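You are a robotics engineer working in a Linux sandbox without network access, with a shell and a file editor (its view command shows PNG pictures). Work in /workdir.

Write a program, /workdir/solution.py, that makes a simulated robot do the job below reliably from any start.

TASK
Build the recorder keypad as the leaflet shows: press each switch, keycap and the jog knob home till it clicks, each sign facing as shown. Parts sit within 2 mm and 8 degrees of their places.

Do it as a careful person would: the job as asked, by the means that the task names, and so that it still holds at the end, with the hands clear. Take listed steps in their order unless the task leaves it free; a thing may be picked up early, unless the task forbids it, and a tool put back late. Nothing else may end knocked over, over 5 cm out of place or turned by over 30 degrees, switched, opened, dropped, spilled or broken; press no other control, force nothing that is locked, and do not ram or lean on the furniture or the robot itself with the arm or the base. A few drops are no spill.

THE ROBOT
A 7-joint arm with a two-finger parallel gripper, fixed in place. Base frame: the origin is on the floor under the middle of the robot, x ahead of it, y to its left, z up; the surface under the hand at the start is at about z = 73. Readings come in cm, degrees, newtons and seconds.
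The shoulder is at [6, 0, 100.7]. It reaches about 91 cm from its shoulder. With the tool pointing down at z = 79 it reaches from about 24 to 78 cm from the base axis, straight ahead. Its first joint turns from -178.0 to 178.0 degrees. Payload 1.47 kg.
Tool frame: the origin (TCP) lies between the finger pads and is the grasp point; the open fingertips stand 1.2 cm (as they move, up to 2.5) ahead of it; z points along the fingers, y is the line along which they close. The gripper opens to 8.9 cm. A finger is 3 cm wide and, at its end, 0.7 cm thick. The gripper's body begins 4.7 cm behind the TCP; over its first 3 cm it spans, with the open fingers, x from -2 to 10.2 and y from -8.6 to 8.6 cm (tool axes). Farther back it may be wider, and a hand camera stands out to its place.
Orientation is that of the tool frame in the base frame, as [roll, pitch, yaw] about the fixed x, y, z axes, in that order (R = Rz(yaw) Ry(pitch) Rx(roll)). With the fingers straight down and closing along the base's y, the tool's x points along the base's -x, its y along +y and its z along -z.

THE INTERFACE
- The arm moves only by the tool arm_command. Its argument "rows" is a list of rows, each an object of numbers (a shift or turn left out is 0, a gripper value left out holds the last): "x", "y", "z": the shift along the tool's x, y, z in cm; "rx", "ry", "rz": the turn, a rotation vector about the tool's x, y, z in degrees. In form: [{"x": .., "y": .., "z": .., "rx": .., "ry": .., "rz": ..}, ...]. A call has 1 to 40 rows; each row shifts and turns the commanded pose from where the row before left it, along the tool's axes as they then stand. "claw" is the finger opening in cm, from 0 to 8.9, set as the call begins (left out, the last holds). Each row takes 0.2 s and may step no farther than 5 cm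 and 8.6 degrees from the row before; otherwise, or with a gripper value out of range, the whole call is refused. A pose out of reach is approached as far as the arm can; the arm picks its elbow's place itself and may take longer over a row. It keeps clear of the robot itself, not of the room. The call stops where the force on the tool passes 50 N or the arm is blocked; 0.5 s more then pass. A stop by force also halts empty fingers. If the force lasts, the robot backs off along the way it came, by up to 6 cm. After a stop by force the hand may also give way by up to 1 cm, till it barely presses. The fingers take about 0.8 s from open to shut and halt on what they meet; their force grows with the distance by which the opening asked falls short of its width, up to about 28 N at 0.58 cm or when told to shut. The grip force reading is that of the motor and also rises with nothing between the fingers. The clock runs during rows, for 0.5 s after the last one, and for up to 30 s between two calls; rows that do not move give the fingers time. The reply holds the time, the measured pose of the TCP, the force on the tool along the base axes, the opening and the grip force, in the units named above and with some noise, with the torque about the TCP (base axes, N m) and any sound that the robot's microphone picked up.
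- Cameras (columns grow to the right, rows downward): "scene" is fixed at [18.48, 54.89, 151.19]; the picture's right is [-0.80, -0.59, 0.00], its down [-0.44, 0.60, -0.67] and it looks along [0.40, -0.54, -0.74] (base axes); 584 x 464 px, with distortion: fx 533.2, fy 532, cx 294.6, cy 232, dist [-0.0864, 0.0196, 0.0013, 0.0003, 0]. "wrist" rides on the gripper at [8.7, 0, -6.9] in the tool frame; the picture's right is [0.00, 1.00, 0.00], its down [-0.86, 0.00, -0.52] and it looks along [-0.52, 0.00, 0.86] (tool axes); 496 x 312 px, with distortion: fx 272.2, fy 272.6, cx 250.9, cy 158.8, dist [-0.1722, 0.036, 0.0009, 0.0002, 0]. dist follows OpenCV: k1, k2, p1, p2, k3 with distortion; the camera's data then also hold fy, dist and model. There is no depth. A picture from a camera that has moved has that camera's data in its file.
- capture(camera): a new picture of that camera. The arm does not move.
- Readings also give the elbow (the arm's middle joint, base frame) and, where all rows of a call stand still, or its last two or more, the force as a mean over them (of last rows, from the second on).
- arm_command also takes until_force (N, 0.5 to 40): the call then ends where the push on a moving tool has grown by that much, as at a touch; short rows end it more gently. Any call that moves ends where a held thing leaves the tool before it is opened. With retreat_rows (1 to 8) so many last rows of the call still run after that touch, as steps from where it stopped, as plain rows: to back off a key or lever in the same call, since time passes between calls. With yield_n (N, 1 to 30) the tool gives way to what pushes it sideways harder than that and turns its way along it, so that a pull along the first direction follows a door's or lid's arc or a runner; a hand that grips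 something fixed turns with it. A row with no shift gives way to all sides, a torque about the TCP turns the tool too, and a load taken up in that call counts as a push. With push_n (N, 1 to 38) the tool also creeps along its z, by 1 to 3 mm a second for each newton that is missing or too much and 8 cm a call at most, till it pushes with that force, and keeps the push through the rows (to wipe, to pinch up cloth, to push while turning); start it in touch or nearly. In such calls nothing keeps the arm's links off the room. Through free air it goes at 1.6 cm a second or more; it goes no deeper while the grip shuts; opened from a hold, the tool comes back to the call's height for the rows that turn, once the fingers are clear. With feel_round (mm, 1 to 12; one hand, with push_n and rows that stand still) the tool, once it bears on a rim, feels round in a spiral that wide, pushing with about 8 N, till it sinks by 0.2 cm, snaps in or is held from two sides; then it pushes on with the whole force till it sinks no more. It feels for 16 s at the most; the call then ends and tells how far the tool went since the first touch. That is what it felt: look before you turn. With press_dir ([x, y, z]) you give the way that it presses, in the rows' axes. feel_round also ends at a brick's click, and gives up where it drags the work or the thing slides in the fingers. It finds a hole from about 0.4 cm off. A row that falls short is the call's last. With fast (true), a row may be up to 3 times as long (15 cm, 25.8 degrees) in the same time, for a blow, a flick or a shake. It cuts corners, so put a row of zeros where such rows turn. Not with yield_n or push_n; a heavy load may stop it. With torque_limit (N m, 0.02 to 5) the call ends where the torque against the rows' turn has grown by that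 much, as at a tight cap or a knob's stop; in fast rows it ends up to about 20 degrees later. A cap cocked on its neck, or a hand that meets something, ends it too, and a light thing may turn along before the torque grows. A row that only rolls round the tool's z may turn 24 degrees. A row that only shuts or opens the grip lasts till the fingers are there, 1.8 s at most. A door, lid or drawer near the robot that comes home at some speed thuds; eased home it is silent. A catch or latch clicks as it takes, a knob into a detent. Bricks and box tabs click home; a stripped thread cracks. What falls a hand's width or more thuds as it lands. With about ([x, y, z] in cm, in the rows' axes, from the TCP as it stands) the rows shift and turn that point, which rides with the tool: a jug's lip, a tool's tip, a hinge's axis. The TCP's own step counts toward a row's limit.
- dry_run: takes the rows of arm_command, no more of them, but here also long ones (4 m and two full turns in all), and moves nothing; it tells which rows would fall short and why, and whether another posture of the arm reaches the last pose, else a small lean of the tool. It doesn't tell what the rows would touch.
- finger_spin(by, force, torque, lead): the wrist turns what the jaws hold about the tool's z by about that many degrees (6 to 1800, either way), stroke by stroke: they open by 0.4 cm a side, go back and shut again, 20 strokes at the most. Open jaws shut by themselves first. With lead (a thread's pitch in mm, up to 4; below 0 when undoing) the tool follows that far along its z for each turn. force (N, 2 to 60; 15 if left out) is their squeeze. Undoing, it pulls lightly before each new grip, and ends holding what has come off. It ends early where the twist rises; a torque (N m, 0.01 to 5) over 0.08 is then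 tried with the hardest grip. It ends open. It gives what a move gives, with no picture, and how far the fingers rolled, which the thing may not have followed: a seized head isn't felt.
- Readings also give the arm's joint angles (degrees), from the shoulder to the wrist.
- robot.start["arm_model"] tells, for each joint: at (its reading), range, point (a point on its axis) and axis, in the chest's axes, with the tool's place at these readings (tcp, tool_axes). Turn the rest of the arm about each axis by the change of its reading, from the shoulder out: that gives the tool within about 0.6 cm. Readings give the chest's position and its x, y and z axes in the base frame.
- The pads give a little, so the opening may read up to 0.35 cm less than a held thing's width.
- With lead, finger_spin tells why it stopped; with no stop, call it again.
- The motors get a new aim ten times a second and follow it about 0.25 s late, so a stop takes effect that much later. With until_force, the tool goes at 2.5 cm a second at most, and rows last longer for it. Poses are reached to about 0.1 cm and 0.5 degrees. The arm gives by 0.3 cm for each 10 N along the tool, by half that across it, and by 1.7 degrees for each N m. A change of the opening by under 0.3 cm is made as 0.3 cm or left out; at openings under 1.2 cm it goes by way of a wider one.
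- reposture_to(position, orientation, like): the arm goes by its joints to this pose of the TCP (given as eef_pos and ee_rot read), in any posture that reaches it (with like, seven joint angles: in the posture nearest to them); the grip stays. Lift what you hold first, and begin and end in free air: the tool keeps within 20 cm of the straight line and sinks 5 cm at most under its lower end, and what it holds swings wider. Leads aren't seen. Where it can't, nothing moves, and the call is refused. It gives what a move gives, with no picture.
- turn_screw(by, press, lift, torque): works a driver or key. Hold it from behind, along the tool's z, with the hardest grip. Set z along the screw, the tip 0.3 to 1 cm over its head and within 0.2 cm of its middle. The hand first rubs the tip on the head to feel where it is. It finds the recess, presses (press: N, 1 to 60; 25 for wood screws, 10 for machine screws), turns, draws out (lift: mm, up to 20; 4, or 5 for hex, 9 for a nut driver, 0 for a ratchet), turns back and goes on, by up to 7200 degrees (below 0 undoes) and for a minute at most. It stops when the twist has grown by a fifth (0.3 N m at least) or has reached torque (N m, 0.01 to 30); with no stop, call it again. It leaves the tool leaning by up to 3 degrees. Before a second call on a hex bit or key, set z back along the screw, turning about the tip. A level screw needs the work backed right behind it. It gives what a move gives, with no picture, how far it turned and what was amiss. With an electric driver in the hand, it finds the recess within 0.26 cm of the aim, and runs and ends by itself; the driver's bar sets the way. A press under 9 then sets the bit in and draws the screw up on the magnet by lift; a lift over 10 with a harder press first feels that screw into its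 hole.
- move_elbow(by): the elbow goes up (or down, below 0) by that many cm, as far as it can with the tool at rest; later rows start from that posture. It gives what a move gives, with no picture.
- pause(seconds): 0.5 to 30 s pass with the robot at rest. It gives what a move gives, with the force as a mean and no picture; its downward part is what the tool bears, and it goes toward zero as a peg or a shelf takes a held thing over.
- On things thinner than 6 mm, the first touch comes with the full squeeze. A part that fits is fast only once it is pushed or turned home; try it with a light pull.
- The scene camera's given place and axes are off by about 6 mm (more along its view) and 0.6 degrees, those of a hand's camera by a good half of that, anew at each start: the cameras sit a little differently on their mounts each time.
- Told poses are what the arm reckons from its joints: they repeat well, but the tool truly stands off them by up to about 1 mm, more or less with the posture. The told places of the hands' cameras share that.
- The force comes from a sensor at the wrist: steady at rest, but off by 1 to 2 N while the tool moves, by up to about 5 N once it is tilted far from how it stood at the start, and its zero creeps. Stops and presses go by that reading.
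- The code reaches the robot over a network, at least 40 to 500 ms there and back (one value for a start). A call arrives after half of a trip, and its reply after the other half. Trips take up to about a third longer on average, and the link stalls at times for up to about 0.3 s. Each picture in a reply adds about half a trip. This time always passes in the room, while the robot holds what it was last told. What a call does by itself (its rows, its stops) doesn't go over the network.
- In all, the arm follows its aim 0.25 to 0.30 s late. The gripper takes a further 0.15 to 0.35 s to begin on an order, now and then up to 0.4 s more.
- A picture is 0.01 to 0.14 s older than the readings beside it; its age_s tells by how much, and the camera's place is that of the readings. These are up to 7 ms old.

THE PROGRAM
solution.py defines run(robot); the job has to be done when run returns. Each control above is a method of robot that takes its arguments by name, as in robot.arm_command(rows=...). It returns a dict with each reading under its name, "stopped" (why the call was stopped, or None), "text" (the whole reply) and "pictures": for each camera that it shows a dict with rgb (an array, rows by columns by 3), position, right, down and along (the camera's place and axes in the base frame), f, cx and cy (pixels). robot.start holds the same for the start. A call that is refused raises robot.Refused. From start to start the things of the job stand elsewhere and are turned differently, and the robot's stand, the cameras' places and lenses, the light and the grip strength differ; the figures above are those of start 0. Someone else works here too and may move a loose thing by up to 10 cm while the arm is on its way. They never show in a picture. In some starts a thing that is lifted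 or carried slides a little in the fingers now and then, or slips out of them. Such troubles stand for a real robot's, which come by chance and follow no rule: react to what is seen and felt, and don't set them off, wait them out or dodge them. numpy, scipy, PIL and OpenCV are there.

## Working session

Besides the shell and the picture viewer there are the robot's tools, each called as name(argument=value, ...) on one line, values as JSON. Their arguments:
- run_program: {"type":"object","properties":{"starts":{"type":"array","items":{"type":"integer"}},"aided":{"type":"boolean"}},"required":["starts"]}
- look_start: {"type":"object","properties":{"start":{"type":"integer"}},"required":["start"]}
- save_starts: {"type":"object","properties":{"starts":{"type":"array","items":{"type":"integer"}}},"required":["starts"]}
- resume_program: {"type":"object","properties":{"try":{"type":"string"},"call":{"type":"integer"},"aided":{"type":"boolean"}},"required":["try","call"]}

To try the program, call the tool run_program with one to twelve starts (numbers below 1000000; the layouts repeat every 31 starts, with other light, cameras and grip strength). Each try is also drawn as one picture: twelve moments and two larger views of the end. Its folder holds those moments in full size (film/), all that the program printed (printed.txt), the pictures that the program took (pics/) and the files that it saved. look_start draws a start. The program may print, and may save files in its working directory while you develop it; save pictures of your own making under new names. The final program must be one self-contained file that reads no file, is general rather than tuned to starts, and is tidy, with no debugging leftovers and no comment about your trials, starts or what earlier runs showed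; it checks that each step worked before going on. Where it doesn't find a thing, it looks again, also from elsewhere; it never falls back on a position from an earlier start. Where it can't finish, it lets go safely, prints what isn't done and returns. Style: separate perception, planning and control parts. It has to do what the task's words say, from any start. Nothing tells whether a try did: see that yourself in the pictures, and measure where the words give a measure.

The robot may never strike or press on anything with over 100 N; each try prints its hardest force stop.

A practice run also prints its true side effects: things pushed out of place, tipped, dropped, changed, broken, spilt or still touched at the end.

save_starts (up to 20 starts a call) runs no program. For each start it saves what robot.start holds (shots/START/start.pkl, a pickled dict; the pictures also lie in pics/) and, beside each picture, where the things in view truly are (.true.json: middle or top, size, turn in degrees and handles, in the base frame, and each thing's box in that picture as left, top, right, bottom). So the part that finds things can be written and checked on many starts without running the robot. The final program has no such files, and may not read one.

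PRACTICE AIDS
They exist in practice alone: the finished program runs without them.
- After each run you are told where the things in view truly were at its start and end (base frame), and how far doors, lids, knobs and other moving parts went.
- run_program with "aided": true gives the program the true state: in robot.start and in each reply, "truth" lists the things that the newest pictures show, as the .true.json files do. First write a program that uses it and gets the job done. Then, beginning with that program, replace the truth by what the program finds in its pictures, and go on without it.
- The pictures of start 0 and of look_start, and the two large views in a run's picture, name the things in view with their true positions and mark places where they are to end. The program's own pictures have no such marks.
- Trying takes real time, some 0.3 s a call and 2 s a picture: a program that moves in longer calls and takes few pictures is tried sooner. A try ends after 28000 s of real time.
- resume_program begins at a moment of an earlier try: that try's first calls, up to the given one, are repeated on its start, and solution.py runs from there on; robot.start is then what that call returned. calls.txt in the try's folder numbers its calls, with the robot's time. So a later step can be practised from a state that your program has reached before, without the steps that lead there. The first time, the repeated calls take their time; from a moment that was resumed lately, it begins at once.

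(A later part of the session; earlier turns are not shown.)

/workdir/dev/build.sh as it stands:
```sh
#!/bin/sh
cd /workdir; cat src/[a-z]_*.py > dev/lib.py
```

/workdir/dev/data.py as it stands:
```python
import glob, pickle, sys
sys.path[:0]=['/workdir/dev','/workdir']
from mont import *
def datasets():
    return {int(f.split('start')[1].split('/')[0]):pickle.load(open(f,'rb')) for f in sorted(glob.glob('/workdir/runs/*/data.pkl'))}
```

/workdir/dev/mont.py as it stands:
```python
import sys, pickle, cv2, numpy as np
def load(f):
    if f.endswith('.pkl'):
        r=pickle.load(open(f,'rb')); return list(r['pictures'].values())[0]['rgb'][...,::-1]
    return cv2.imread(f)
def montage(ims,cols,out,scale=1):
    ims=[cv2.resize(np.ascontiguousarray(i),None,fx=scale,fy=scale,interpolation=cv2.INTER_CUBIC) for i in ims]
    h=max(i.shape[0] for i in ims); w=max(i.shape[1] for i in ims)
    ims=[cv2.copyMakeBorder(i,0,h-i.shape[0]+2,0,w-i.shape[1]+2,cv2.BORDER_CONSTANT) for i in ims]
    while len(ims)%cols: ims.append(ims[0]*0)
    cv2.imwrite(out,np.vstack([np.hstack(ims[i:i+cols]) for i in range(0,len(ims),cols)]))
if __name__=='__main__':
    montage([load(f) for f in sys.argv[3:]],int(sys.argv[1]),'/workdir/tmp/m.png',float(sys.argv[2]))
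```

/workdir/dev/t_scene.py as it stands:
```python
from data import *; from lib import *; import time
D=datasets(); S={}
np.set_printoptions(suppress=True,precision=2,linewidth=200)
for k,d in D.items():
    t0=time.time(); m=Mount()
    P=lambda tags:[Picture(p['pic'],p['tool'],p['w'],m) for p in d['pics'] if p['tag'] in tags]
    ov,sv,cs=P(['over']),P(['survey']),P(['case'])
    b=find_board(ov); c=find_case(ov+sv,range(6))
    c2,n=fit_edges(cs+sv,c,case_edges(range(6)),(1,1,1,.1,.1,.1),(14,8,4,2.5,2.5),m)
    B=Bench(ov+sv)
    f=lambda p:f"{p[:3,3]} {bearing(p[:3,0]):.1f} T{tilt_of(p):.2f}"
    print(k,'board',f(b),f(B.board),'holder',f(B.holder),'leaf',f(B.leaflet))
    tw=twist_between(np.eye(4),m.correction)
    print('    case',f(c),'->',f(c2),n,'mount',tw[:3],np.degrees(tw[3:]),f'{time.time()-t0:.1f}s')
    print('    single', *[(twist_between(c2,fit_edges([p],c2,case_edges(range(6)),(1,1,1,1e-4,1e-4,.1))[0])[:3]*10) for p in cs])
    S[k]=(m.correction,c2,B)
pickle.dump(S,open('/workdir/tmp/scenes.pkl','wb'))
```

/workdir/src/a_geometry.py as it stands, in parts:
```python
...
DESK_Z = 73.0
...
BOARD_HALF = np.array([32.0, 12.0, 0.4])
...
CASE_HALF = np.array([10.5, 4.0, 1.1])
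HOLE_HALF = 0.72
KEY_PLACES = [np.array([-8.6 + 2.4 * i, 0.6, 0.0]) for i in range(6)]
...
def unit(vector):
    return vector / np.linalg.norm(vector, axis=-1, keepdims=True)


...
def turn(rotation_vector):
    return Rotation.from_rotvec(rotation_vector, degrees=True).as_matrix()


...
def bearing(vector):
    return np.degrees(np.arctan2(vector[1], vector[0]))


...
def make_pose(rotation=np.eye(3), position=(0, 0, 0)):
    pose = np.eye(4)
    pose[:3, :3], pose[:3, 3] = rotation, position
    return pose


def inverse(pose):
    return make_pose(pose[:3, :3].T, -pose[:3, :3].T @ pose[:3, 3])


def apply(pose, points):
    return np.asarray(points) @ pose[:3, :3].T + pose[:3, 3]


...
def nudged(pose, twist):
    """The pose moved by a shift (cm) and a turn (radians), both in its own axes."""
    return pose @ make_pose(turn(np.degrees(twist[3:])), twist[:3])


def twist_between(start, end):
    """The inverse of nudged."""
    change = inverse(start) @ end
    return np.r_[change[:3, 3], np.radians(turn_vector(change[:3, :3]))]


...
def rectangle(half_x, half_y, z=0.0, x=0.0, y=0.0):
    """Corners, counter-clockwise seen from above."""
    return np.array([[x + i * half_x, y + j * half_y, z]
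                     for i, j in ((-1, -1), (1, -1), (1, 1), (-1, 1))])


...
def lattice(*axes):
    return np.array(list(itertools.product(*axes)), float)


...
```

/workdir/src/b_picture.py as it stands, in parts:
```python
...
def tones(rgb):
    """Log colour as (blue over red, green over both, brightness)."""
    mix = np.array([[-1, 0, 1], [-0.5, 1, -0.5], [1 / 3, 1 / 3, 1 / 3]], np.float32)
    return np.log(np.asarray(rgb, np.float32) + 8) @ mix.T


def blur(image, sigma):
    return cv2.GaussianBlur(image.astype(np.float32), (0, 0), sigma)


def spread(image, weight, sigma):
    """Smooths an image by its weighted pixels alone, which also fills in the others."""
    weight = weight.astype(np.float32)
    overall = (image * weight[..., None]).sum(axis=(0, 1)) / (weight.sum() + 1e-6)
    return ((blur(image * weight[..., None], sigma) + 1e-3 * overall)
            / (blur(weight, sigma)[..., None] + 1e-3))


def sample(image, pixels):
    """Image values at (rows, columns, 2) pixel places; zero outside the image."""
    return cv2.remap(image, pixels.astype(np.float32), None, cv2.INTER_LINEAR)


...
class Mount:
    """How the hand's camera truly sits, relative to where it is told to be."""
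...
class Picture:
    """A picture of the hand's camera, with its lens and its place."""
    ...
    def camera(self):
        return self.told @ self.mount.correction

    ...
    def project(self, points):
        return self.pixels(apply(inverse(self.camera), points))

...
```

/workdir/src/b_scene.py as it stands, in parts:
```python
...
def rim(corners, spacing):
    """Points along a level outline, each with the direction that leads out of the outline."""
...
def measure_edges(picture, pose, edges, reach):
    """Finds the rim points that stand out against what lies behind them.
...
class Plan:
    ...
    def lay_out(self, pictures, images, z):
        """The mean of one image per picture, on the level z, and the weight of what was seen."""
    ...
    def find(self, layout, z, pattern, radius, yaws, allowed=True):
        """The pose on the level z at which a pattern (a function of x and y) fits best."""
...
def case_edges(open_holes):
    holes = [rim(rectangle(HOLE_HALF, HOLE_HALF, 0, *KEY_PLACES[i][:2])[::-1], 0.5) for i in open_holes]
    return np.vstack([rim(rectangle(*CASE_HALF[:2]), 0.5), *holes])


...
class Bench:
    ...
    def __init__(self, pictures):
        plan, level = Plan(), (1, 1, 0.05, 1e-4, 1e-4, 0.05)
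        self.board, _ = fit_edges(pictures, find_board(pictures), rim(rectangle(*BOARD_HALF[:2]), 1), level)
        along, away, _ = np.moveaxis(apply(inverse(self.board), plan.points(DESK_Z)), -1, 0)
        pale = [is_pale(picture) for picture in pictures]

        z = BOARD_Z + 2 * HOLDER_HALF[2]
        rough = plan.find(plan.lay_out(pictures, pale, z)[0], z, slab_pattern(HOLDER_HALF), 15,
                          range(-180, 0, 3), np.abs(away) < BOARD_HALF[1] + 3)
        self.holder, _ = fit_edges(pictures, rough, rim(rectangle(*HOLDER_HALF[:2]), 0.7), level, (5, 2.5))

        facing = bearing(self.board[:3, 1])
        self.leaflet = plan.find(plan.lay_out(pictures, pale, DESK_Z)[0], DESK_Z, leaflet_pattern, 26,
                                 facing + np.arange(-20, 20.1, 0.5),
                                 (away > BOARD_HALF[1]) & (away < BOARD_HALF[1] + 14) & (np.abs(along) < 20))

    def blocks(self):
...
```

```bash
cd /workdir; cat > src/c_parts.py <<'E'
# ======================================================================================
# Perception: the parts
# ======================================================================================

# Tones of each material, as mean and spread.
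MATERIALS = {
    "white": ((-0.03, 0.0, 5.1), (0.12, 0.03, 0.35)),
    "dark": ((0.05, 0.0, 4.0), (0.15, 0.04, 0.35)),
    "blue": ((1.1, 0.05, 4.3), (0.2, 0.06, 0.35)),
    "green": ((0.25, 0.7, 4.2), (0.15, 0.12, 0.35)),
    "yellow": ((-1.5, 0.55, 4.5), (0.25, 0.12, 0.35)),
    "red": ((-1.2, -0.55, 4.2), (0.2, 0.12, 0.35)),
    "orange": ((-1.3, -0.1, 4.3), (0.3, 0.1, 0.35)),
    "gold": ((-1.35, 0.4, 4.5), (0.25, 0.12, 0.4)),
}


@dataclass
class Face:
    corners: np.ndarray    # counter-clockwise seen from outside
    material: str

    def __post_init__(self):
        area = np.cross(self.corners, np.roll(self.corners, -1, axis=0)).sum(axis=0) / 2
        self.normal, self.middle = unit(area), self.corners.mean(axis=0)


def disc(radius, z, corners=12):
    angles = np.linspace(0, 2 * np.pi, corners, endpoint=False)
    return np.column_stack([radius * np.cos(angles), radius * np.sin(angles), np.full(corners, z)])


def square(half, z):
    return rectangle(half, half, z)


def prism(bottom, top, material):
    sides = [np.array([bottom[i - 1], bottom[i], top[i], top[i - 1]]) for i in range(len(top))]
    return [Face(corners, material) for corners in (bottom[::-1], *sides, top)]


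class Shape:
    """A part's looks: convex layers stacked along its z, from its foot up."""

    def __init__(self, *layers):
        self.layers = layers
        self.corners = np.vstack([face.corners for layer in layers for face in layer])
        self.height = self.corners[:, 2].max()
        self.middle = self.height / 2 * Z
        self.radius = np.linalg.norm(self.corners - self.middle, axis=1).max()

    def seen_from(self, eye):
        """The faces turned to the eye, the hindmost first."""
        layers = sorted(self.layers, key=lambda layer: -abs(eye[2] - np.mean([f.middle[2] for f in layer])))
        return [face for layer in layers for face in layer if (eye - face.middle) @ face.normal > 0]


class Window:
    """The piece of a picture around a part, in which the part's shape is drawn and compared."""
    FINE = 4

    def __init__(self, picture, shape, pose):
        self.picture, self.shape = picture, shape
        self.to_camera = inverse(picture.camera)
        middle = apply(self.to_camera @ pose, shape.middle)
        self.scale = picture.focal[0] / max(middle[2], 5.0)
        self.size = 2 * int((shape.radius + 0.5) * self.scale + 4)
        self.corner = np.round(picture.pixels(middle) - self.size / 2)
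        self.grid = np.stack(np.meshgrid(*[np.arange(self.size)] * 2), axis=-1) + self.corner
        self.rgb, self.free = sample(picture.rgb, self.grid), sample(picture.free, self.grid)

    def faces(self, pose):
        return self.shape.seen_from(inverse(self.to_camera @ pose)[:3, 3])

    def draw(self, pose, faces, colours, sigma):
        """The faces in the given colours (four channels), blurred."""
        pixels = self.picture.pixels(apply(self.to_camera @ pose, np.vstack([f.corners for f in faces])))
        pixels = np.round(((pixels - self.corner + 0.5) * self.FINE - 0.5) * 16).astype(np.int32)
        canvas = np.zeros((self.size * self.FINE, self.size * self.FINE, 4), np.uint8)
        first = 0
        for face, colour in zip(faces, colours.tolist()):
            cv2.fillConvexPoly(canvas, pixels[first:first + len(face.corners)], colour, cv2.LINE_8, 4)
            first += len(face.corners)
        return blur(cv2.resize(canvas, (self.size, self.size), interpolation=cv2.INTER_AREA), sigma)

    def compare(self, pose, sigma):
        """Paints the faces as they are seen; gives the faces, their colours and what is left over."""
        faces = self.faces(pose)
        labels = 255 * np.eye(len(faces), len(faces) + 3)
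        cover = np.dstack([self.draw(pose, faces, labels[:, k:k + 4], np.hypot(sigma, LENS_BLUR))
                           for k in range(0, len(faces), 4)])[..., :len(faces)] / 255
        seen, open_share = blur(self.rgb, sigma), 1 - cover.sum(axis=-1, keepdims=True)
        behind = spread(self.rgb, (open_share[..., 0] > 0.985) * self.free, 2.5)
        rest = seen - open_share * behind
        design = (cover * self.free[..., None]).reshape(-1, len(faces))
        plain = design.T @ seen.reshape(-1, 3) / (design.sum(axis=0)[:, None] + 1e-3)
        colours = np.linalg.solve(design.T @ design + 0.5 * np.eye(len(faces)),
                                  design.T @ rest.reshape(-1, 3) + 0.5 * plain).clip(0, 255)
        self.last = faces, colours, behind, design.sum(axis=0)
        return (rest - cover @ colours.astype(np.float32)) * self.free[..., None]

    def slopes(self, pose, sigma, steps):
        faces, colours, behind, _ = self.last
        colours = np.column_stack([colours, np.full(len(faces), 255)])
        columns = []
        for step in steps:
            change = np.subtract(*(self.draw(turned_about(pose, self.shape.middle, way * step), faces, colours,
                                             np.hypot(sigma, LENS_BLUR)) for way in (1, -1))) / 2
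            columns.append(((change[..., :3] - change[..., 3:] / 255 * behind) * self.free[..., None]).ravel())
        return np.column_stack(columns)


LENS_BLUR = 0.8


def turned_about(pose, point, twist):
    """Like nudged, with the turn about a point of the posed thing."""
    return nudged(pose @ make_pose(position=point), twist) @ make_pose(position=-point)


def refine(pictures, shape, pose, leeway, sigmas=(2.0, 1.5, 1.0, 0.7, 0.7, 0.7)):
    """Moves a part's pose till its drawing matches the pictures; gives it and the misfit."""
    windows = [Window(picture, shape, pose) for picture in pictures]
    leeway = np.asarray(leeway, float)
    sizes = np.r_[[0.035] * 3, [0.05 / shape.radius] * 3]
    steps = np.diag(sizes)[leeway > 0]
    stiffness = (sizes[leeway > 0] / leeway[leeway > 0]) ** 2
    start, gone = pose, np.zeros(len(steps))
    for sigma in sigmas:
        error = np.concatenate([window.compare(pose, sigma).ravel() for window in windows])
        slopes = np.vstack([window.slopes(pose, sigma, steps) for window in windows])
        weighted = slopes.T / (20.0 ** 2 + 4 * error ** 2)
        gone += 1.3 * np.linalg.solve(weighted @ slopes + np.diag(stiffness), weighted @ error - stiffness * gone)
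        pose = turned_about(start, shape.middle, gone @ steps)
    return pose, misfit(windows, pose)


def misfit(windows, pose):
    return sum(np.log1p(np.sum(window.compare(pose, 0.7) ** 2, axis=-1) / 400).sum() for window in windows)


def arrow(tail, tip, half, z):
    corners = np.array([[tail, half, z], [tail, -half, z], [tip, 0, z]])
    return corners if tip > tail else corners[::-1]


def switch_shape(post=0.2, z0=0.3, base=0.7, z1=0.8, low=0.78, high=0.78, z2=1.5, plate=0.35, z3=1.6, arm=0.2, thin=0.06):
    return Shape(prism(disc(post, 0, 8), disc(post, z0, 8), "dark"),
                 prism(square(base, z0), square(base, z1), "white"),
                 prism(square(low, z1), square(high, z2), "dark"),
                 prism(square(plate, z2), square(plate, z3), "orange"),
                 prism(disc(arm, z3, 4), disc(arm, 2.0, 4), "orange"))


def cap_shape(material, ink, marks, low=0.9, high=0.9, top=1.1):
    return Shape(prism(square(low, 0), square(high, top), material) + [Face(mark, ink) for mark in marks])


def knob_shape(radius=2.1, inlay=1.85, top=1.5):
    return Shape(prism(disc(radius, 0, 24), disc(radius, top, 24), "dark") + [Face(disc(inlay, 1.5, 24), "gold")])


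E
sh dev/build.sh
cat > dev/parts.py <<'E'
from data import *; from lib import *; import time
np.set_printoptions(suppress=True,precision=2,linewidth=200)
def instances(D=None):
    D=D or datasets(); S=pickle.load(open('/workdir/tmp/scenes.pkl','rb')); out=[]
    for k,d in D.items():
        m=Mount(S[k][0],3); G={}
        for p in d['pics']:
            if isinstance(p['tag'],tuple): G.setdefault(p['tag'],[]).append(p)
        for tag,ps in G.items():
            t=[t for t in ps[-1]['truth'] if tuple(t['centre'])==tag[2]]
            if not t: continue
            kind={'key switch':'switch','jog knob':'knob'}.get(tag[1],tag[1].split()[0])
            out.append(dict(start=k,kind=kind,t=t[0],pics=[Picture(p['pic'],p['tool'],p['w'],m) for p in ps]))
    return out
def true_upright(t):
    return make_pose(turn(t['yaw']*Z),[*t['centre'][:2],t['foot_top_z'][0]])
def overlay(pic,shape,pose,sc=3):
    w=Window(pic,shape,pose); r=w.compare(pose,.3)
    a=cv2.resize(w.rgb.astype(np.uint8),(64*sc,64*sc),interpolation=cv2.INTER_CUBIC); s=64*sc/w.size
    for f in w.faces(pose):
        cv2.polylines(a,[np.round(((pic.project(apply(pose,f.corners))-w.corner+.5)*s-.5)*16).astype(np.int32)],True,(255,0,255),1,cv2.LINE_AA,4)
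    return a[...,::-1], cv2.resize((128+3*r).clip(0,255).astype(np.uint8),(64*sc,64*sc))[...,::-1]
E
cat > tmp/v4.py <<'E'
import sys; sys.path[:0]=['/workdir/dev']
from parts import *
I=instances(); ims=[]
for it in I:
    if it['t']['tilt']>0 or it['kind'] not in('switch','knob'): continue
    sh=switch_shape() if it['kind']=='switch' else knob_shape()
    p0=true_upright(it['t']); t0=time.time()
    p,c=refine(it['pics'],sh,p0,(1,1,1,.3,.3,.3))
    print(it['start'],it['kind'],(apply(p,sh.middle)-apply(p0,sh.middle))*10,np.degrees(twist_between(p0,p)[3:]),round(c),round(time.time()-t0,2))
    for pic in it['pics'][1:]: ims+=overlay(pic,sh,p)
montage(ims[:40],8,'tmp/m.png')
E
python3 tmp/v4.py
```

```text
17 switch [0.07 0.18 1.65] [-6.54 -0.2  -1.86] 3253 0.1
19 switch [-0.51 -0.32  2.25] [-1.05 -0.55  0.47] 362 0.1
19 switch [-0.64 -0.16  2.02] [ 1.14  0.35 -0.52] 1119 0.11
37 switch [ 0.71 -0.5   1.56] [ 1.67 -1.38 -0.16] 4797 0.13
37 switch [ 0.9  -0.01  2.33] [ 2.62  0.84 -1.1 ] 1588 0.11
42 switch [0.57 0.31 2.14] [-1.3  -1.82  0.28] 902 0.12
43 switch [-0.36 -0.24  1.38] [ 0.02 -3.89  0.87] 325 0.11
46 switch [ 1.41 -0.    1.84] [-4.76 14.01  1.12] 4067 0.13
46 switch [-0.53  0.26  1.29] [ 0.62 -1.59 -0.08] 3871 0.13
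46 switch [-0.32  0.24  1.9 ] [-0.18  1.06 -0.89] 688 0.11
48 switch [ 0.35 -0.57  2.81] [-2.29 -0.6  -0.27] 3413 0.11
53 switch [-0.03 -1.6   2.27] [-0.94 -0.91 -0.42] 638 0.12
53 switch [ 0.31 -2.13  1.64] [-0.98  2.61 -0.58] 937 0.11
61 switch [0.11 0.43 1.36] [ 1.31  1.5  -0.63] 351 0.11
61 switch [0.3  0.48 1.37] [ 2.92 -1.02 -0.02] 1386 0.14
```

View /workdir/tmp/m.png

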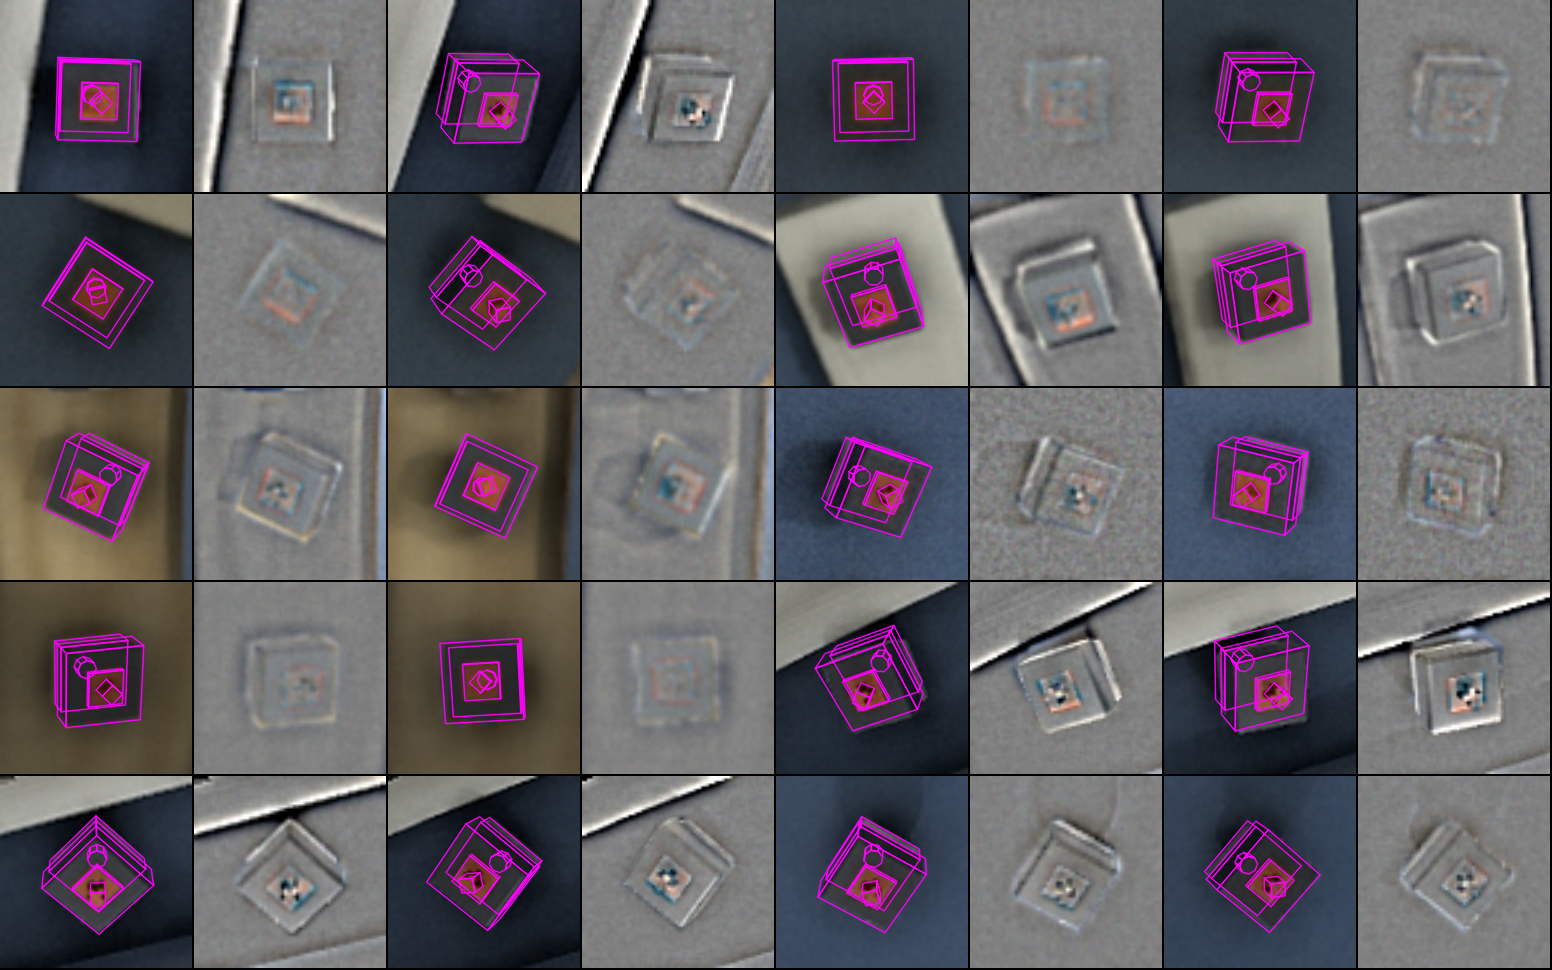

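```bash
cd /workdir; cat > tmp/v5.py <<'E'
import sys; sys.path[:0]=['/workdir/dev']
from parts import *
from scipy.optimize import least_squares
D=datasets(); S=pickle.load(open('tmp/scenes.pkl','rb'))
for k,d in D.items():
    if k==53: continue
    m=Mount(S[k][0],4); c=S[k][1]
    P=[Picture(p['pic'],p['tool'],p['w'],m) for p in d['pics'] if p['tag'] not in ('scene','over')]
    M=[measure_edges(p,c,case_edges(range(6)),3) for p in P]
    c0=make_pose(turn(bearing(c[:3,0])*Z),c[:3,3])
    def adj(pts,g):
        pts=pts.copy(); outer=(np.abs(pts[:,0])>10.49)|(np.abs(pts[:,1])>3.99)
        ex=np.abs(pts[:,0])>10.49; ey=np.abs(pts[:,1])>3.99
        pts[ex,0]+=np.sign(pts[ex,0])*g[0]; pts[ey,1]+=np.sign(pts[ey,1])*g[1]
        h=~outer; i=np.round((pts[h,0]+8.6)/2.4); rel=pts[h,:2]-np.c_[-8.6+2.4*i,0*i+.6]
        pts[h,:2]+=rel/.72*g[2]+g[3:5]; pts[h,0]+=(i-2.5)*g[5]; pts[h,2]+=g[6]
        return pts
    def f(x):
        cc=nudged(c0,x[:6]); mm=nudged(m.correction,x[6:12])
        return np.concatenate([np.sum((p.pixels(apply(inverse(p.told@mm)@cc,adj(a,x[12:])))-s)*n,axis=1) for p,(a,s,n) in zip(P,M)])
    r=least_squares(f,np.zeros(19),loss='cauchy',f_scale=.4)
    x=r.x; print(k,'pos',nudged(c0,x[:6])[:3,3],'tilt',np.degrees(x[3:5]),'dims mm',x[12:]*10,'dm',x[6:9]*10,np.degrees(x[9:12]),len(r.fun),np.median(np.abs(r.fun)).round(2))
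E
python3 tmp/v5.py
cat > tmp/v6.py <<'E'
import sys; sys.path[:0]=['/workdir/dev']
from parts import *
D=datasets(); S=pickle.load(open('tmp/scenes.pkl','rb')); ims=[]
for k in (17,46):
    d=D[k];m=Mount(S[k][0],4); c=S[k][1]
    for p in [p for p in d['pics'] if p['tag']=='case'][1:6:2]:
        P=Picture(p['pic'],p['tool'],p['w'],m)
        xy=np.stack(np.meshgrid(np.arange(-11.5,11.5,.03),np.arange(5,-5,-.03),[0]),-1)[:,:,0]
        ims.append(sample(P.rgb,P.project(apply(c,xy))).astype(np.uint8)[...,::-1])
montage(ims,2,'tmp/m.png')
E
python3 tmp/v6.py
```

```text
17 pos [58.98 12.33 75.92] tilt [-0.06  0.13] dims mm [-0.63 -0.22  0.01 -0.09 -0.29 -0.    0.57] dm [ 0.41 -0.12  0.9 ] [-0.01 -0.13 -0.02] 1105 0.14
19 pos [58.94  2.22 75.97] tilt [0.16 0.11] dims mm [-0.46 -0.05 -0.27 -0.23 -0.08 -0.01  0.32] dm [-0.22  0.32  0.96] [ 0.13  0.07 -0.  ] 891 0.15
37 pos [59.1  17.35 75.97] tilt [-0.19  0.02] dims mm [-0.79 -0.21 -0.2   0.08 -0.15 -0.05  0.54] dm [ 0.67 -0.1   1.65] [ 0.03 -0.23 -0.03] 1552 0.21
42 pos [59.04 12.37 75.96] tilt [0.01 0.1 ] dims mm [-0.66 -0.13 -0.1  -0.07 -0.24 -0.04  0.65] dm [ 0.56 -0.56  1.27] [-0.09 -0.16 -0.08] 1481 0.19
43 pos [ 58.95 -17.74  75.91] tilt [-0.01 -0.04] dims mm [-0.52 -0.1  -0.16  0.04 -0.18 -0.01  0.74] dm [ 0.27 -0.2   1.16] [-0.01 -0.06 -0.02] 1423 0.19
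46 pos [63.94 12.3  75.89] tilt [ 0.25 -0.09] dims mm [-0.67 -0.24 -0.01 -0.01 -0.18  0.    0.49] dm [ 0.21 -0.31  0.99] [-0.06 -0.07 -0.05] 1711 0.18
48 pos [59.01 12.26 75.93] tilt [-0.12  0.05] dims mm [-0.7  -0.25  0.01 -0.25 -0.12 -0.06  0.78] dm [ 0.47 -0.46  1.09] [-0.09 -0.13 -0.06] 1593 0.18
52 pos [59.   12.31 75.92] tilt [0.08 0.07] dims mm [-0.44 -0.17 -0.12 -0.15 -0.07 -0.01  0.48] dm [ 0.18 -0.28  0.83] [-0.07 -0.04 -0.08] 1483 0.18
61 pos [59.03  2.31 75.94] tilt [0.11 0.01] dims mm [-0.41 -0.19 -0.06 -0.12 -0.09  0.01  0.65] dm [-0.24  0.12  0.87] [ 0.06  0.09 -0.03] 1449 0.17
```

View /workdir/tmp/m.png

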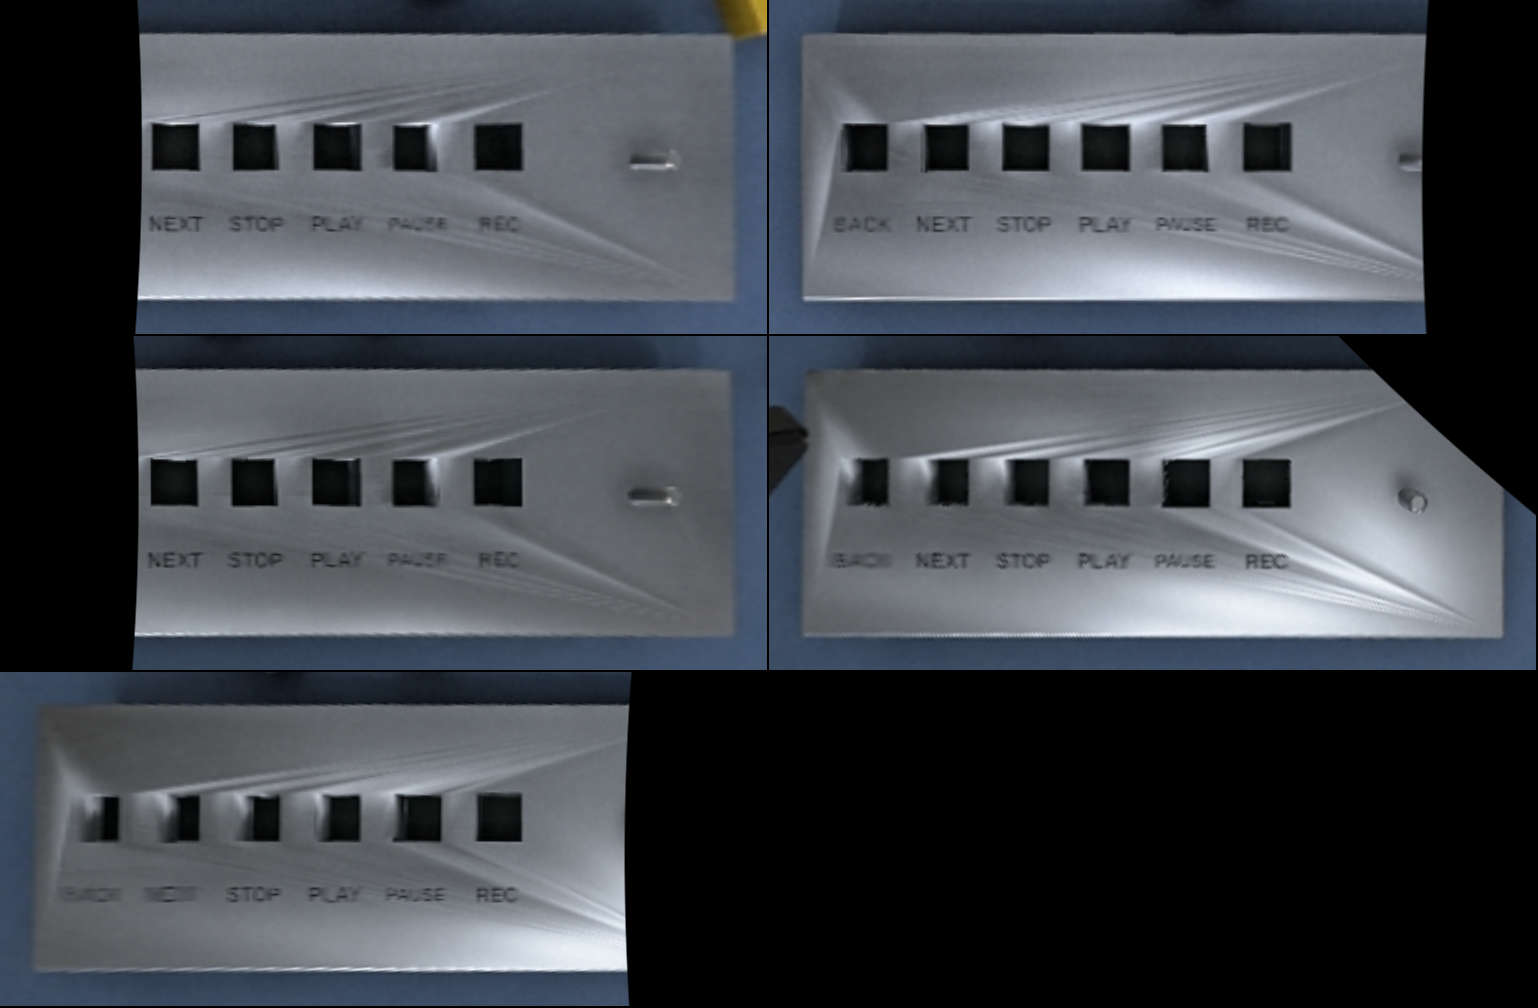

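```bash
cd /workdir; python3 - <<'E'
import re
s=open('src/b_scene.py').read()
s=s.replace("""    return np.vstack([rim(rectangle(*CASE_HALF[:2]), 0.5), *holes])""","""    rounded_rim = rectangle(CASE_HALF[0] - 0.05, CASE_HALF[1] - 0.02, -0.06)
    return np.vstack([rim(rounded_rim, 0.5), *holes])""")
s=s.replace("""                          range(-180, 0, 3), np.abs(away) < BOARD_HALF[1] + 3)""","""                          range(-180, 0, 3), (np.abs(away) < BOARD_HALF[1] + 3) & (np.abs(along) < 20))""")
s=s.replace("""        self.leaflet = plan.find(plan.lay_out(pictures, pale, DESK_Z)[0], DESK_Z, leaflet_pattern, 26,
                                 facing + np.arange(-20, 20.1, 0.5),
                                 (away > BOARD_HALF[1]) & (away < BOARD_HALF[1] + 14) & (np.abs(along) < 20))
""","""        self.leaflet = plan.find(plan.lay_out(pictures, pale, DESK_Z)[0], DESK_Z, leaflet_pattern, 26,
                                 facing + np.arange(-20, 20.1, 0.5),
                                 (away > BOARD_HALF[1]) & (away < BOARD_HALF[1] + 14) & (np.abs(along) < 20))
""")
open('src/b_scene.py','w').write(s)
s=open('src/a_geometry.py').read()
s=s.replace("HOLE_HALF = 0.72","HOLE_HALF = 0.71")
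open('src/a_geometry.py','w').write(s)
E
sh dev/build.sh; cd dev; python3 t_scene.py; cd ..
cat > tmp/v6.py <<'E'
import sys; sys.path[:0]=['/workdir/dev']
from parts import *
D=datasets(); S=pickle.load(open('tmp/scenes.pkl','rb')); ims=[]
for k in D:
    d=D[k];m=Mount(S[k][0],4); B=S[k][2]
    print(k,[ (t['centre'],t['size'],t.get('yaw')) for t in d['pics'][0]['truth'] if 'leaf' in t['name']])
    if k not in (17,19,46): continue
    for p in [p for p in d['pics'] if p['tag']=='survey'][1:6:2]:
        P=Picture(p['pic'],p['tool'],p['w'],m)
        xy=np.stack(np.meshgrid(np.arange(-26,26,.07),np.arange(24,10,-.07),[-.8]),-1)[:,:,0]
        ims.append(sample(P.rgb,P.project(apply(B.board,xy))).astype(np.uint8)[...,::-1])
montage(ims,2,'tmp/m.png')
E
python3 tmp/v6.py
```

```text
17 board [59.8  8.4 73.8] -90.0 T0.00 [59.93 12.37 73.55] -90.0 T0.00 holder [68.43 12.37 74.91] -90.0 T0.00 leaf [77.8 11.4 73. ] 0.0 T0.00
    case [58.87 12.88 75.74] -89.9 T0.58 -> [58.97 12.34 75.96] -89.9 T0.10 849 mount [ 0.06  0.52 -0.18] [0.01 0.08 0.24] 3.0s
    single [ 0.16 -0.09 -0.16] [ 0.15  0.07 -0.26] [ 0.16 -0.01  0.23] [-0.16  0.    0.09] [0.05 0.05 0.08]
19 board [59.8  2.1 73.8] -90.0 T0.00 [59.92  2.25 73.61] -90.1 T0.00 holder [68.41  2.23 74.95] -90.0 T0.00 leaf [77.8  2.1 73. ] 0.4 T0.00
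    case [58.78  2.15 76.38] -90.0 T1.08 -> [58.94  2.24 76.04] -90.0 T0.08 824 mount [-0.25  0.15  0.33] [0.16 0.19 0.38] 2.6s
    single [0.06 0.12 0.05] [ 0.09 -0.13  0.14] [-0.1  -0.04  0.14] [-0.09 -0.01 -0.28] [ 0.06  0.04 -0.01]
37 board [60.4  8.4 73.8] -90.0 T0.00 [60.13 17.34 73.67] -90.0 T0.00 holder [68.6  17.35 75.05] -90.0 T0.00 leaf [77.2 16.5 73. ] 1.5 T0.00
    case [59.26 17.63 76.26] -89.9 T0.25 -> [59.1  17.34 76.07] -89.9 T0.32 942 mount [-0.25  0.2   0.15] [-0.2   0.22 -0.04] 2.5s
    single [ 0.04 -0.    0.11] [ 0.27 -0.1  -0.03] [-0.08 -0.01 -0.39] [-0.18 -0.05 -0.1 ] [-0.09 -0.29 -0.2 ] [0.33 0.45 0.45]
42 board [58.9  8.4 73.8] -90.0 T0.00 [60.03 12.4  73.64] -90.0 T0.00 holder [68.51 12.4  75.  ] -90.0 T0.00 leaf [76.6 11.7 73. ] -0.5 T0.00
    case [58.58 12.23 75.48] -89.9 T1.12 -> [59.03 12.37 76.06] -89.9 T0.37 957 mount [ 0.23 -0.08 -0.56] [0.14 0.5  0.37] 2.7s
    single [ 0.18 -0.26 -0.45] [ 0.25  0.19 -0.5 ] [ 0.2   0.14 -0.09] [-0.07  0.03  0.39] [-0.36 -0.    0.08] [-0.04  0.04  0.26]
43 board [ 59.8 -17.4  73.8] -90.0 T0.00 [ 59.91 -17.75  73.56] -90.0 T0.00 holder [ 68.42 -17.77  74.9 ] -90.1 T0.00 leaf [ 77.8 -18.   73. ] -0.5 T0.00
    case [ 59.24 -17.34  75.55] -90.0 T0.97 -> [ 58.94 -17.74  75.97] -90.0 T0.23 974 mount [ 0.24 -0.31 -0.44] [0.22 0.13 0.13] 2.7s
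    single [ 0.05 -0.29  0.07] [-0.12  0.07  0.12] [-0.34  0.16  0.22] [-0.   -0.17 -0.36] [ 0.    0.05 -0.01] [ 0.2  -0.05  0.27]
46 board [64.3  8.7 73.8] -90.0 T0.00 [64.95 12.35 73.6 ] -89.9 T0.00 holder [73.4  12.29 74.95] -89.9 T0.00 leaf [83.2 12.3 73. ] 0.1 T0.00
    case [63.46 12.58 75.93] -89.9 T0.84 -> [63.93 12.3  75.95] -89.9 T0.41 912 mount [ 0.3   0.32 -0.01] [0.08 0.44 0.17] 2.4s
    single [-0.11 -0.07  0.15] [-0.35  0.15  0.09] [-0.04 -0.1  -0.03] [-0.06 -0.09  0.03] [ 0.06 -0.1  -0.3 ] [ 0.11  0.33 -0.01]
48 board [60.1  8.4 73.8] -90.0 T0.00 [59.98 12.33 73.57] -90.0 T0.00 holder [68.46 12.3  74.93] -90.0 T0.00 leaf [77.8 11.4 73. ] 0.0 T0.00
    case [59.09 12.24 75.43] -90.0 T0.31 -> [59.   12.27 75.97] -90.0 T0.30 975 mount [-0.06 -0.04 -0.54] [-0.02 -0.08 -0.17] 2.7s
    single [ 0.1  -0.09  0.  ] [-0.09  0.01  0.03] [ 0.3   0.09 -0.01] [-0.19  0.06  0.3 ] [-0.14 -0.01 -0.19] [-0.01  0.02  0.01]
52 board [60.1  8.4 73.8] -90.0 T0.00 [59.98 12.32 73.59] -90.0 T0.00 holder [68.45 12.31 74.95] -90.1 T0.00 leaf [78.1 12.6 73. ] -0.5 T0.00
    case [58.99 12.33 76.58] -90.0 T0.07 -> [58.99 12.32 75.99] -90.1 T0.21 924 mount [-0.08  0.02  0.59] [ 0.08  0.21 -0.13] 2.8s
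    single [0.05 0.01 0.23] [-0.01 -0.09  0.03] [ 0.01  0.01 -0.08] [-0.13 -0.    0.13] [-0.08 -0.05 -0.42] [ 0.06  0.04 -0.09]
53 board [59.8  8.4 73.8] -90.0 T0.00 [59.99 12.22 73.59] -90.1 T0.00 holder [68.46 12.2  74.94] -90.1 T0.00 leaf [78.1 12.3 73. ] -0.6 T0.00
    case [47.51 -1.71 76.16] -4.4 T3.60 -> [47.73 -1.91 75.75] -4.4 T3.60 777 mount [-0.18  0.15  0.45] [-0.02  0.57 -0.03] 2.8s
    single [-0.3   0.27 -0.5 ] [0.22 0.16 0.36] [-0.2 -0.1 -0.3] [-0.32  0.16 -0.62] [-0.03  0.04 -0.18] [ 0.29 -0.41  0.48]
61 board [60.4  1.8 73.8] -90.0 T0.00 [60.06  2.29 73.62] -90.1 T0.00 holder [68.5   2.32 74.95] -90.0 T0.00 leaf [78.1  2.1 73. ] 0.4 T0.00
    case [59.22  1.93 76.19] -90.0 T0.37 -> [59.03  2.32 76.01] -90.0 T0.31 930 mount [0.24 0.33 0.19] [-0.1  -0.12 -0.2 ] 2.8s
    single [ 0.04 -0.01  0.11] [ 0.01 -0.04 -0.13] [0.02 0.11 0.2 ] [ 0.02 -0.14 -0.17] [-0.17 -0.14 -0.11] [-0.01  0.15  0.24]
17 []
19 []
37 []
42 []
43 []
46 []
48 []
52 []
53 []
61 []
```

View /workdir/tmp/m.png

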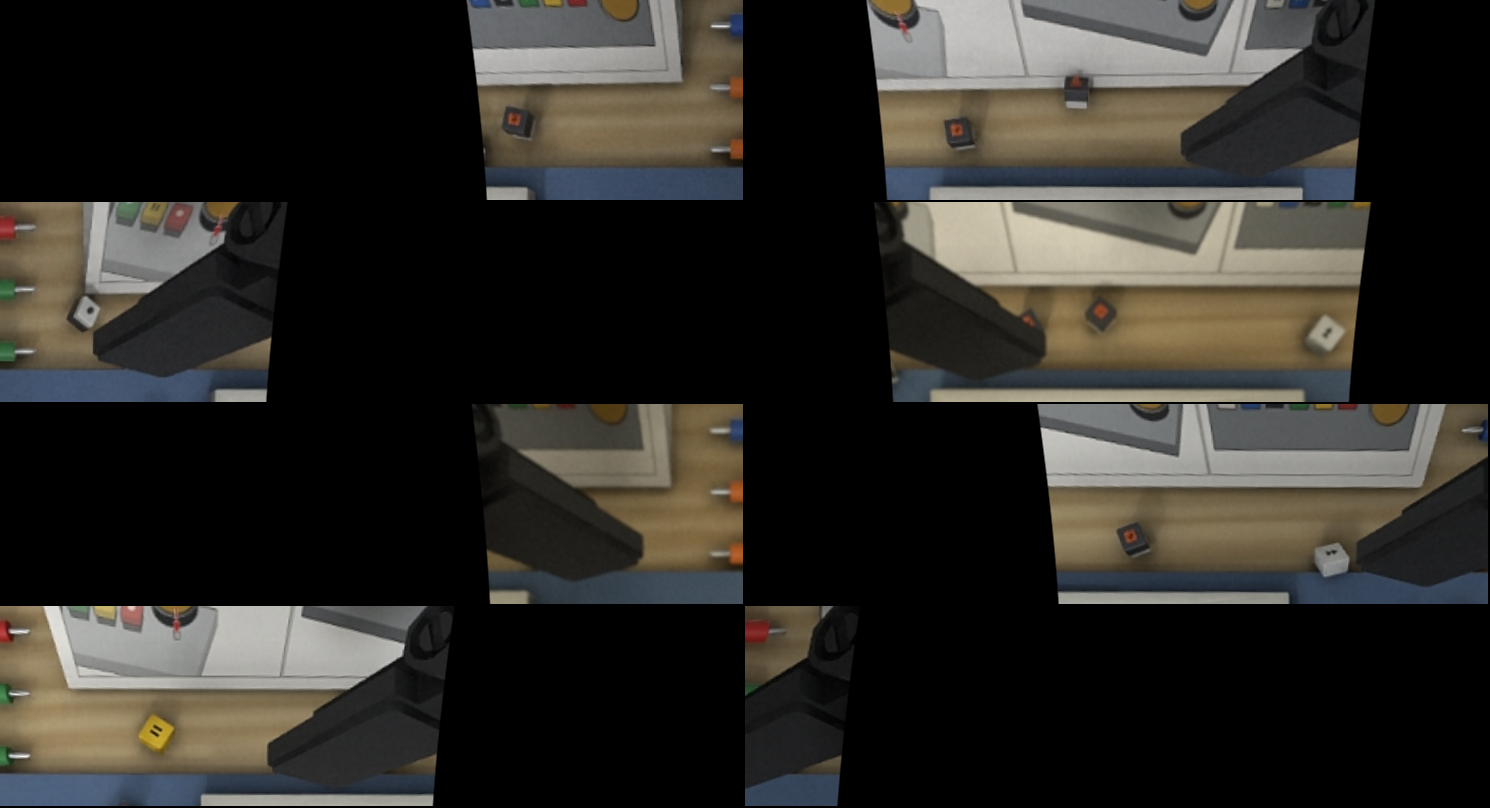

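```bash
cd /workdir; cat > tmp/v7.py <<'E'
import sys; sys.path[:0]=['/workdir/dev']
from parts import *
D=datasets(); S=pickle.load(open('tmp/scenes.pkl','rb'))
for k,d in D.items():
    m=Mount(S[k][0],4); B=S[k][2]; out=[]
    for p in [p for p in d['pics'] if p['tag']=='survey'][2:5]:
        P=Picture(p['pic'],p['tool'],p['w'],m)
        x=apply(inverse(B.board),P.camera[:3,3])[0]
        f=lambda y:np.median(sample(tones(blur(P.rgb,1)),P.project(apply(B.board,lattice(x+np.arange(-4,4,.1),[y],[0])))[None])[0],axis=0)
        out.append(np.r_[f(-10.5),f(-14.5),f(-10.5)-f(-14.5)])
    print(k,np.mean(out,0))
I=instances(D); ims=[]
for it in I:
    if it['t']['tilt']>0 or it['kind'] in('switch','knob'): continue
    sh=cap_shape('white','dark',[disc(.3,1.1)])
    p0=true_upright(it['t']); t0=time.time()
    p,c=refine(it['pics'],sh,p0,(1,1,1,0,0,.3))
    print(it['start'],it['kind'],(apply(p,sh.middle)-apply(p0,sh.middle))*10,np.degrees(twist_between(p0,p)[3:]),round(c),round(time.time()-t0,2))
    xy=np.stack(np.meshgrid(np.arange(-1.2,1.2,.0125),np.arange(1.2,-1.2,-.0125),[1.1]),-1)[:,:,0]
    a=np.mean([sample(P.rgb,P.project(apply(p,xy))) for P in it['pics']],0); a=(a*255/a.max()).astype(np.uint8)[...,::-1].copy()
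    a[::16,::16]=(255,0,255); a[96,::4]=a[::4,96]=(255,0,255)
    ims.append(a)
montage(ims,6,'tmp/m.png',1.4)
E
python3 tmp/v7.py
```

```text
17 [ 0.45 -0.02  4.59 -0.31  0.05  4.98  0.75 -0.08 -0.39]
19 [ 0.05  0.04  4.69 -0.45  0.09  5.03  0.5  -0.05 -0.35]
37 [ 0.4  -0.    4.56 -0.36  0.08  5.    0.76 -0.08 -0.43]
42 [ 0.43 -0.02  4.64 -0.32  0.06  5.06  0.75 -0.08 -0.43]
43 [ 0.42 -0.01  4.49 -0.33  0.07  4.93  0.75 -0.08 -0.43]
46 [ 0.43 -0.02  4.56 -0.33  0.07  4.95  0.77 -0.08 -0.39]
48 [ 0.31 -0.02  4.5  -0.45  0.07  4.87  0.76 -0.08 -0.37]
52 [ 0.23 -0.02  4.63 -0.52  0.07  5.03  0.75 -0.08 -0.41]
53 [ 0.25  0.    4.59 -0.27  0.06  4.89  0.52 -0.06 -0.3 ]
61 [-0.03  0.02  4.57 -0.52  0.07  4.89  0.49 -0.05 -0.33]
17 green [-0.47  0.06 -0.37] [0.   0.   0.41] 1366 0.07
17 black [-0.65  0.49 -0.25] [0.   0.   1.81] 1548 0.06
19 green [-0.25 -0.48 -0.4 ] [ 0.    0.   -0.41] 2422 0.06
37 white [ 0.27  0.32 -0.35] [0.   0.   0.47] 3793 0.08
42 green [0.27 0.65 0.25] [ 0.    0.   -0.79] 1898 0.07
42 blue [-0.4   1.15 -0.05] [0.   0.   0.96] 2754 0.07
43 green [-0.76  0.27 -0.48] [ 0.    0.   -0.04] 2086 0.06
43 white [-1.01 -0.21 -1.4 ] [ 0.    0.   -0.21] 2407 0.07
46 green [-0.61 -0.8  -0.09] [0.   0.   0.64] 1767 0.07
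46 blue [-1.29 -0.06 -0.54] [0.   0.   1.11] 2287 0.08
48 green [ 0.09 -0.42  0.12] [0.   0.   1.04] 1459 0.07
48 black [-0.06 -0.33  0.92] [0.  0.  1.6] 2152 0.07
52 white [-0.43 -0.2  -1.57] [0.   0.   0.36] 3949 0.07
52 blue [-0.61  0.49 -1.31] [0.   0.   0.94] 2776 0.08
53 white [-0.18 -1.32 -1.08] [ 0.    0.   -0.05] 3037 0.08
53 black [ 0.13 -1.34  0.18] [0.   0.   1.69] 1862 0.08
61 green [-0.39  0.61 -0.32] [ 0.    0.   -0.14] 1748 0.08
61 white [ 0.37  0.52 -0.79] [0.  0.  0.7] 2247 0.08
```

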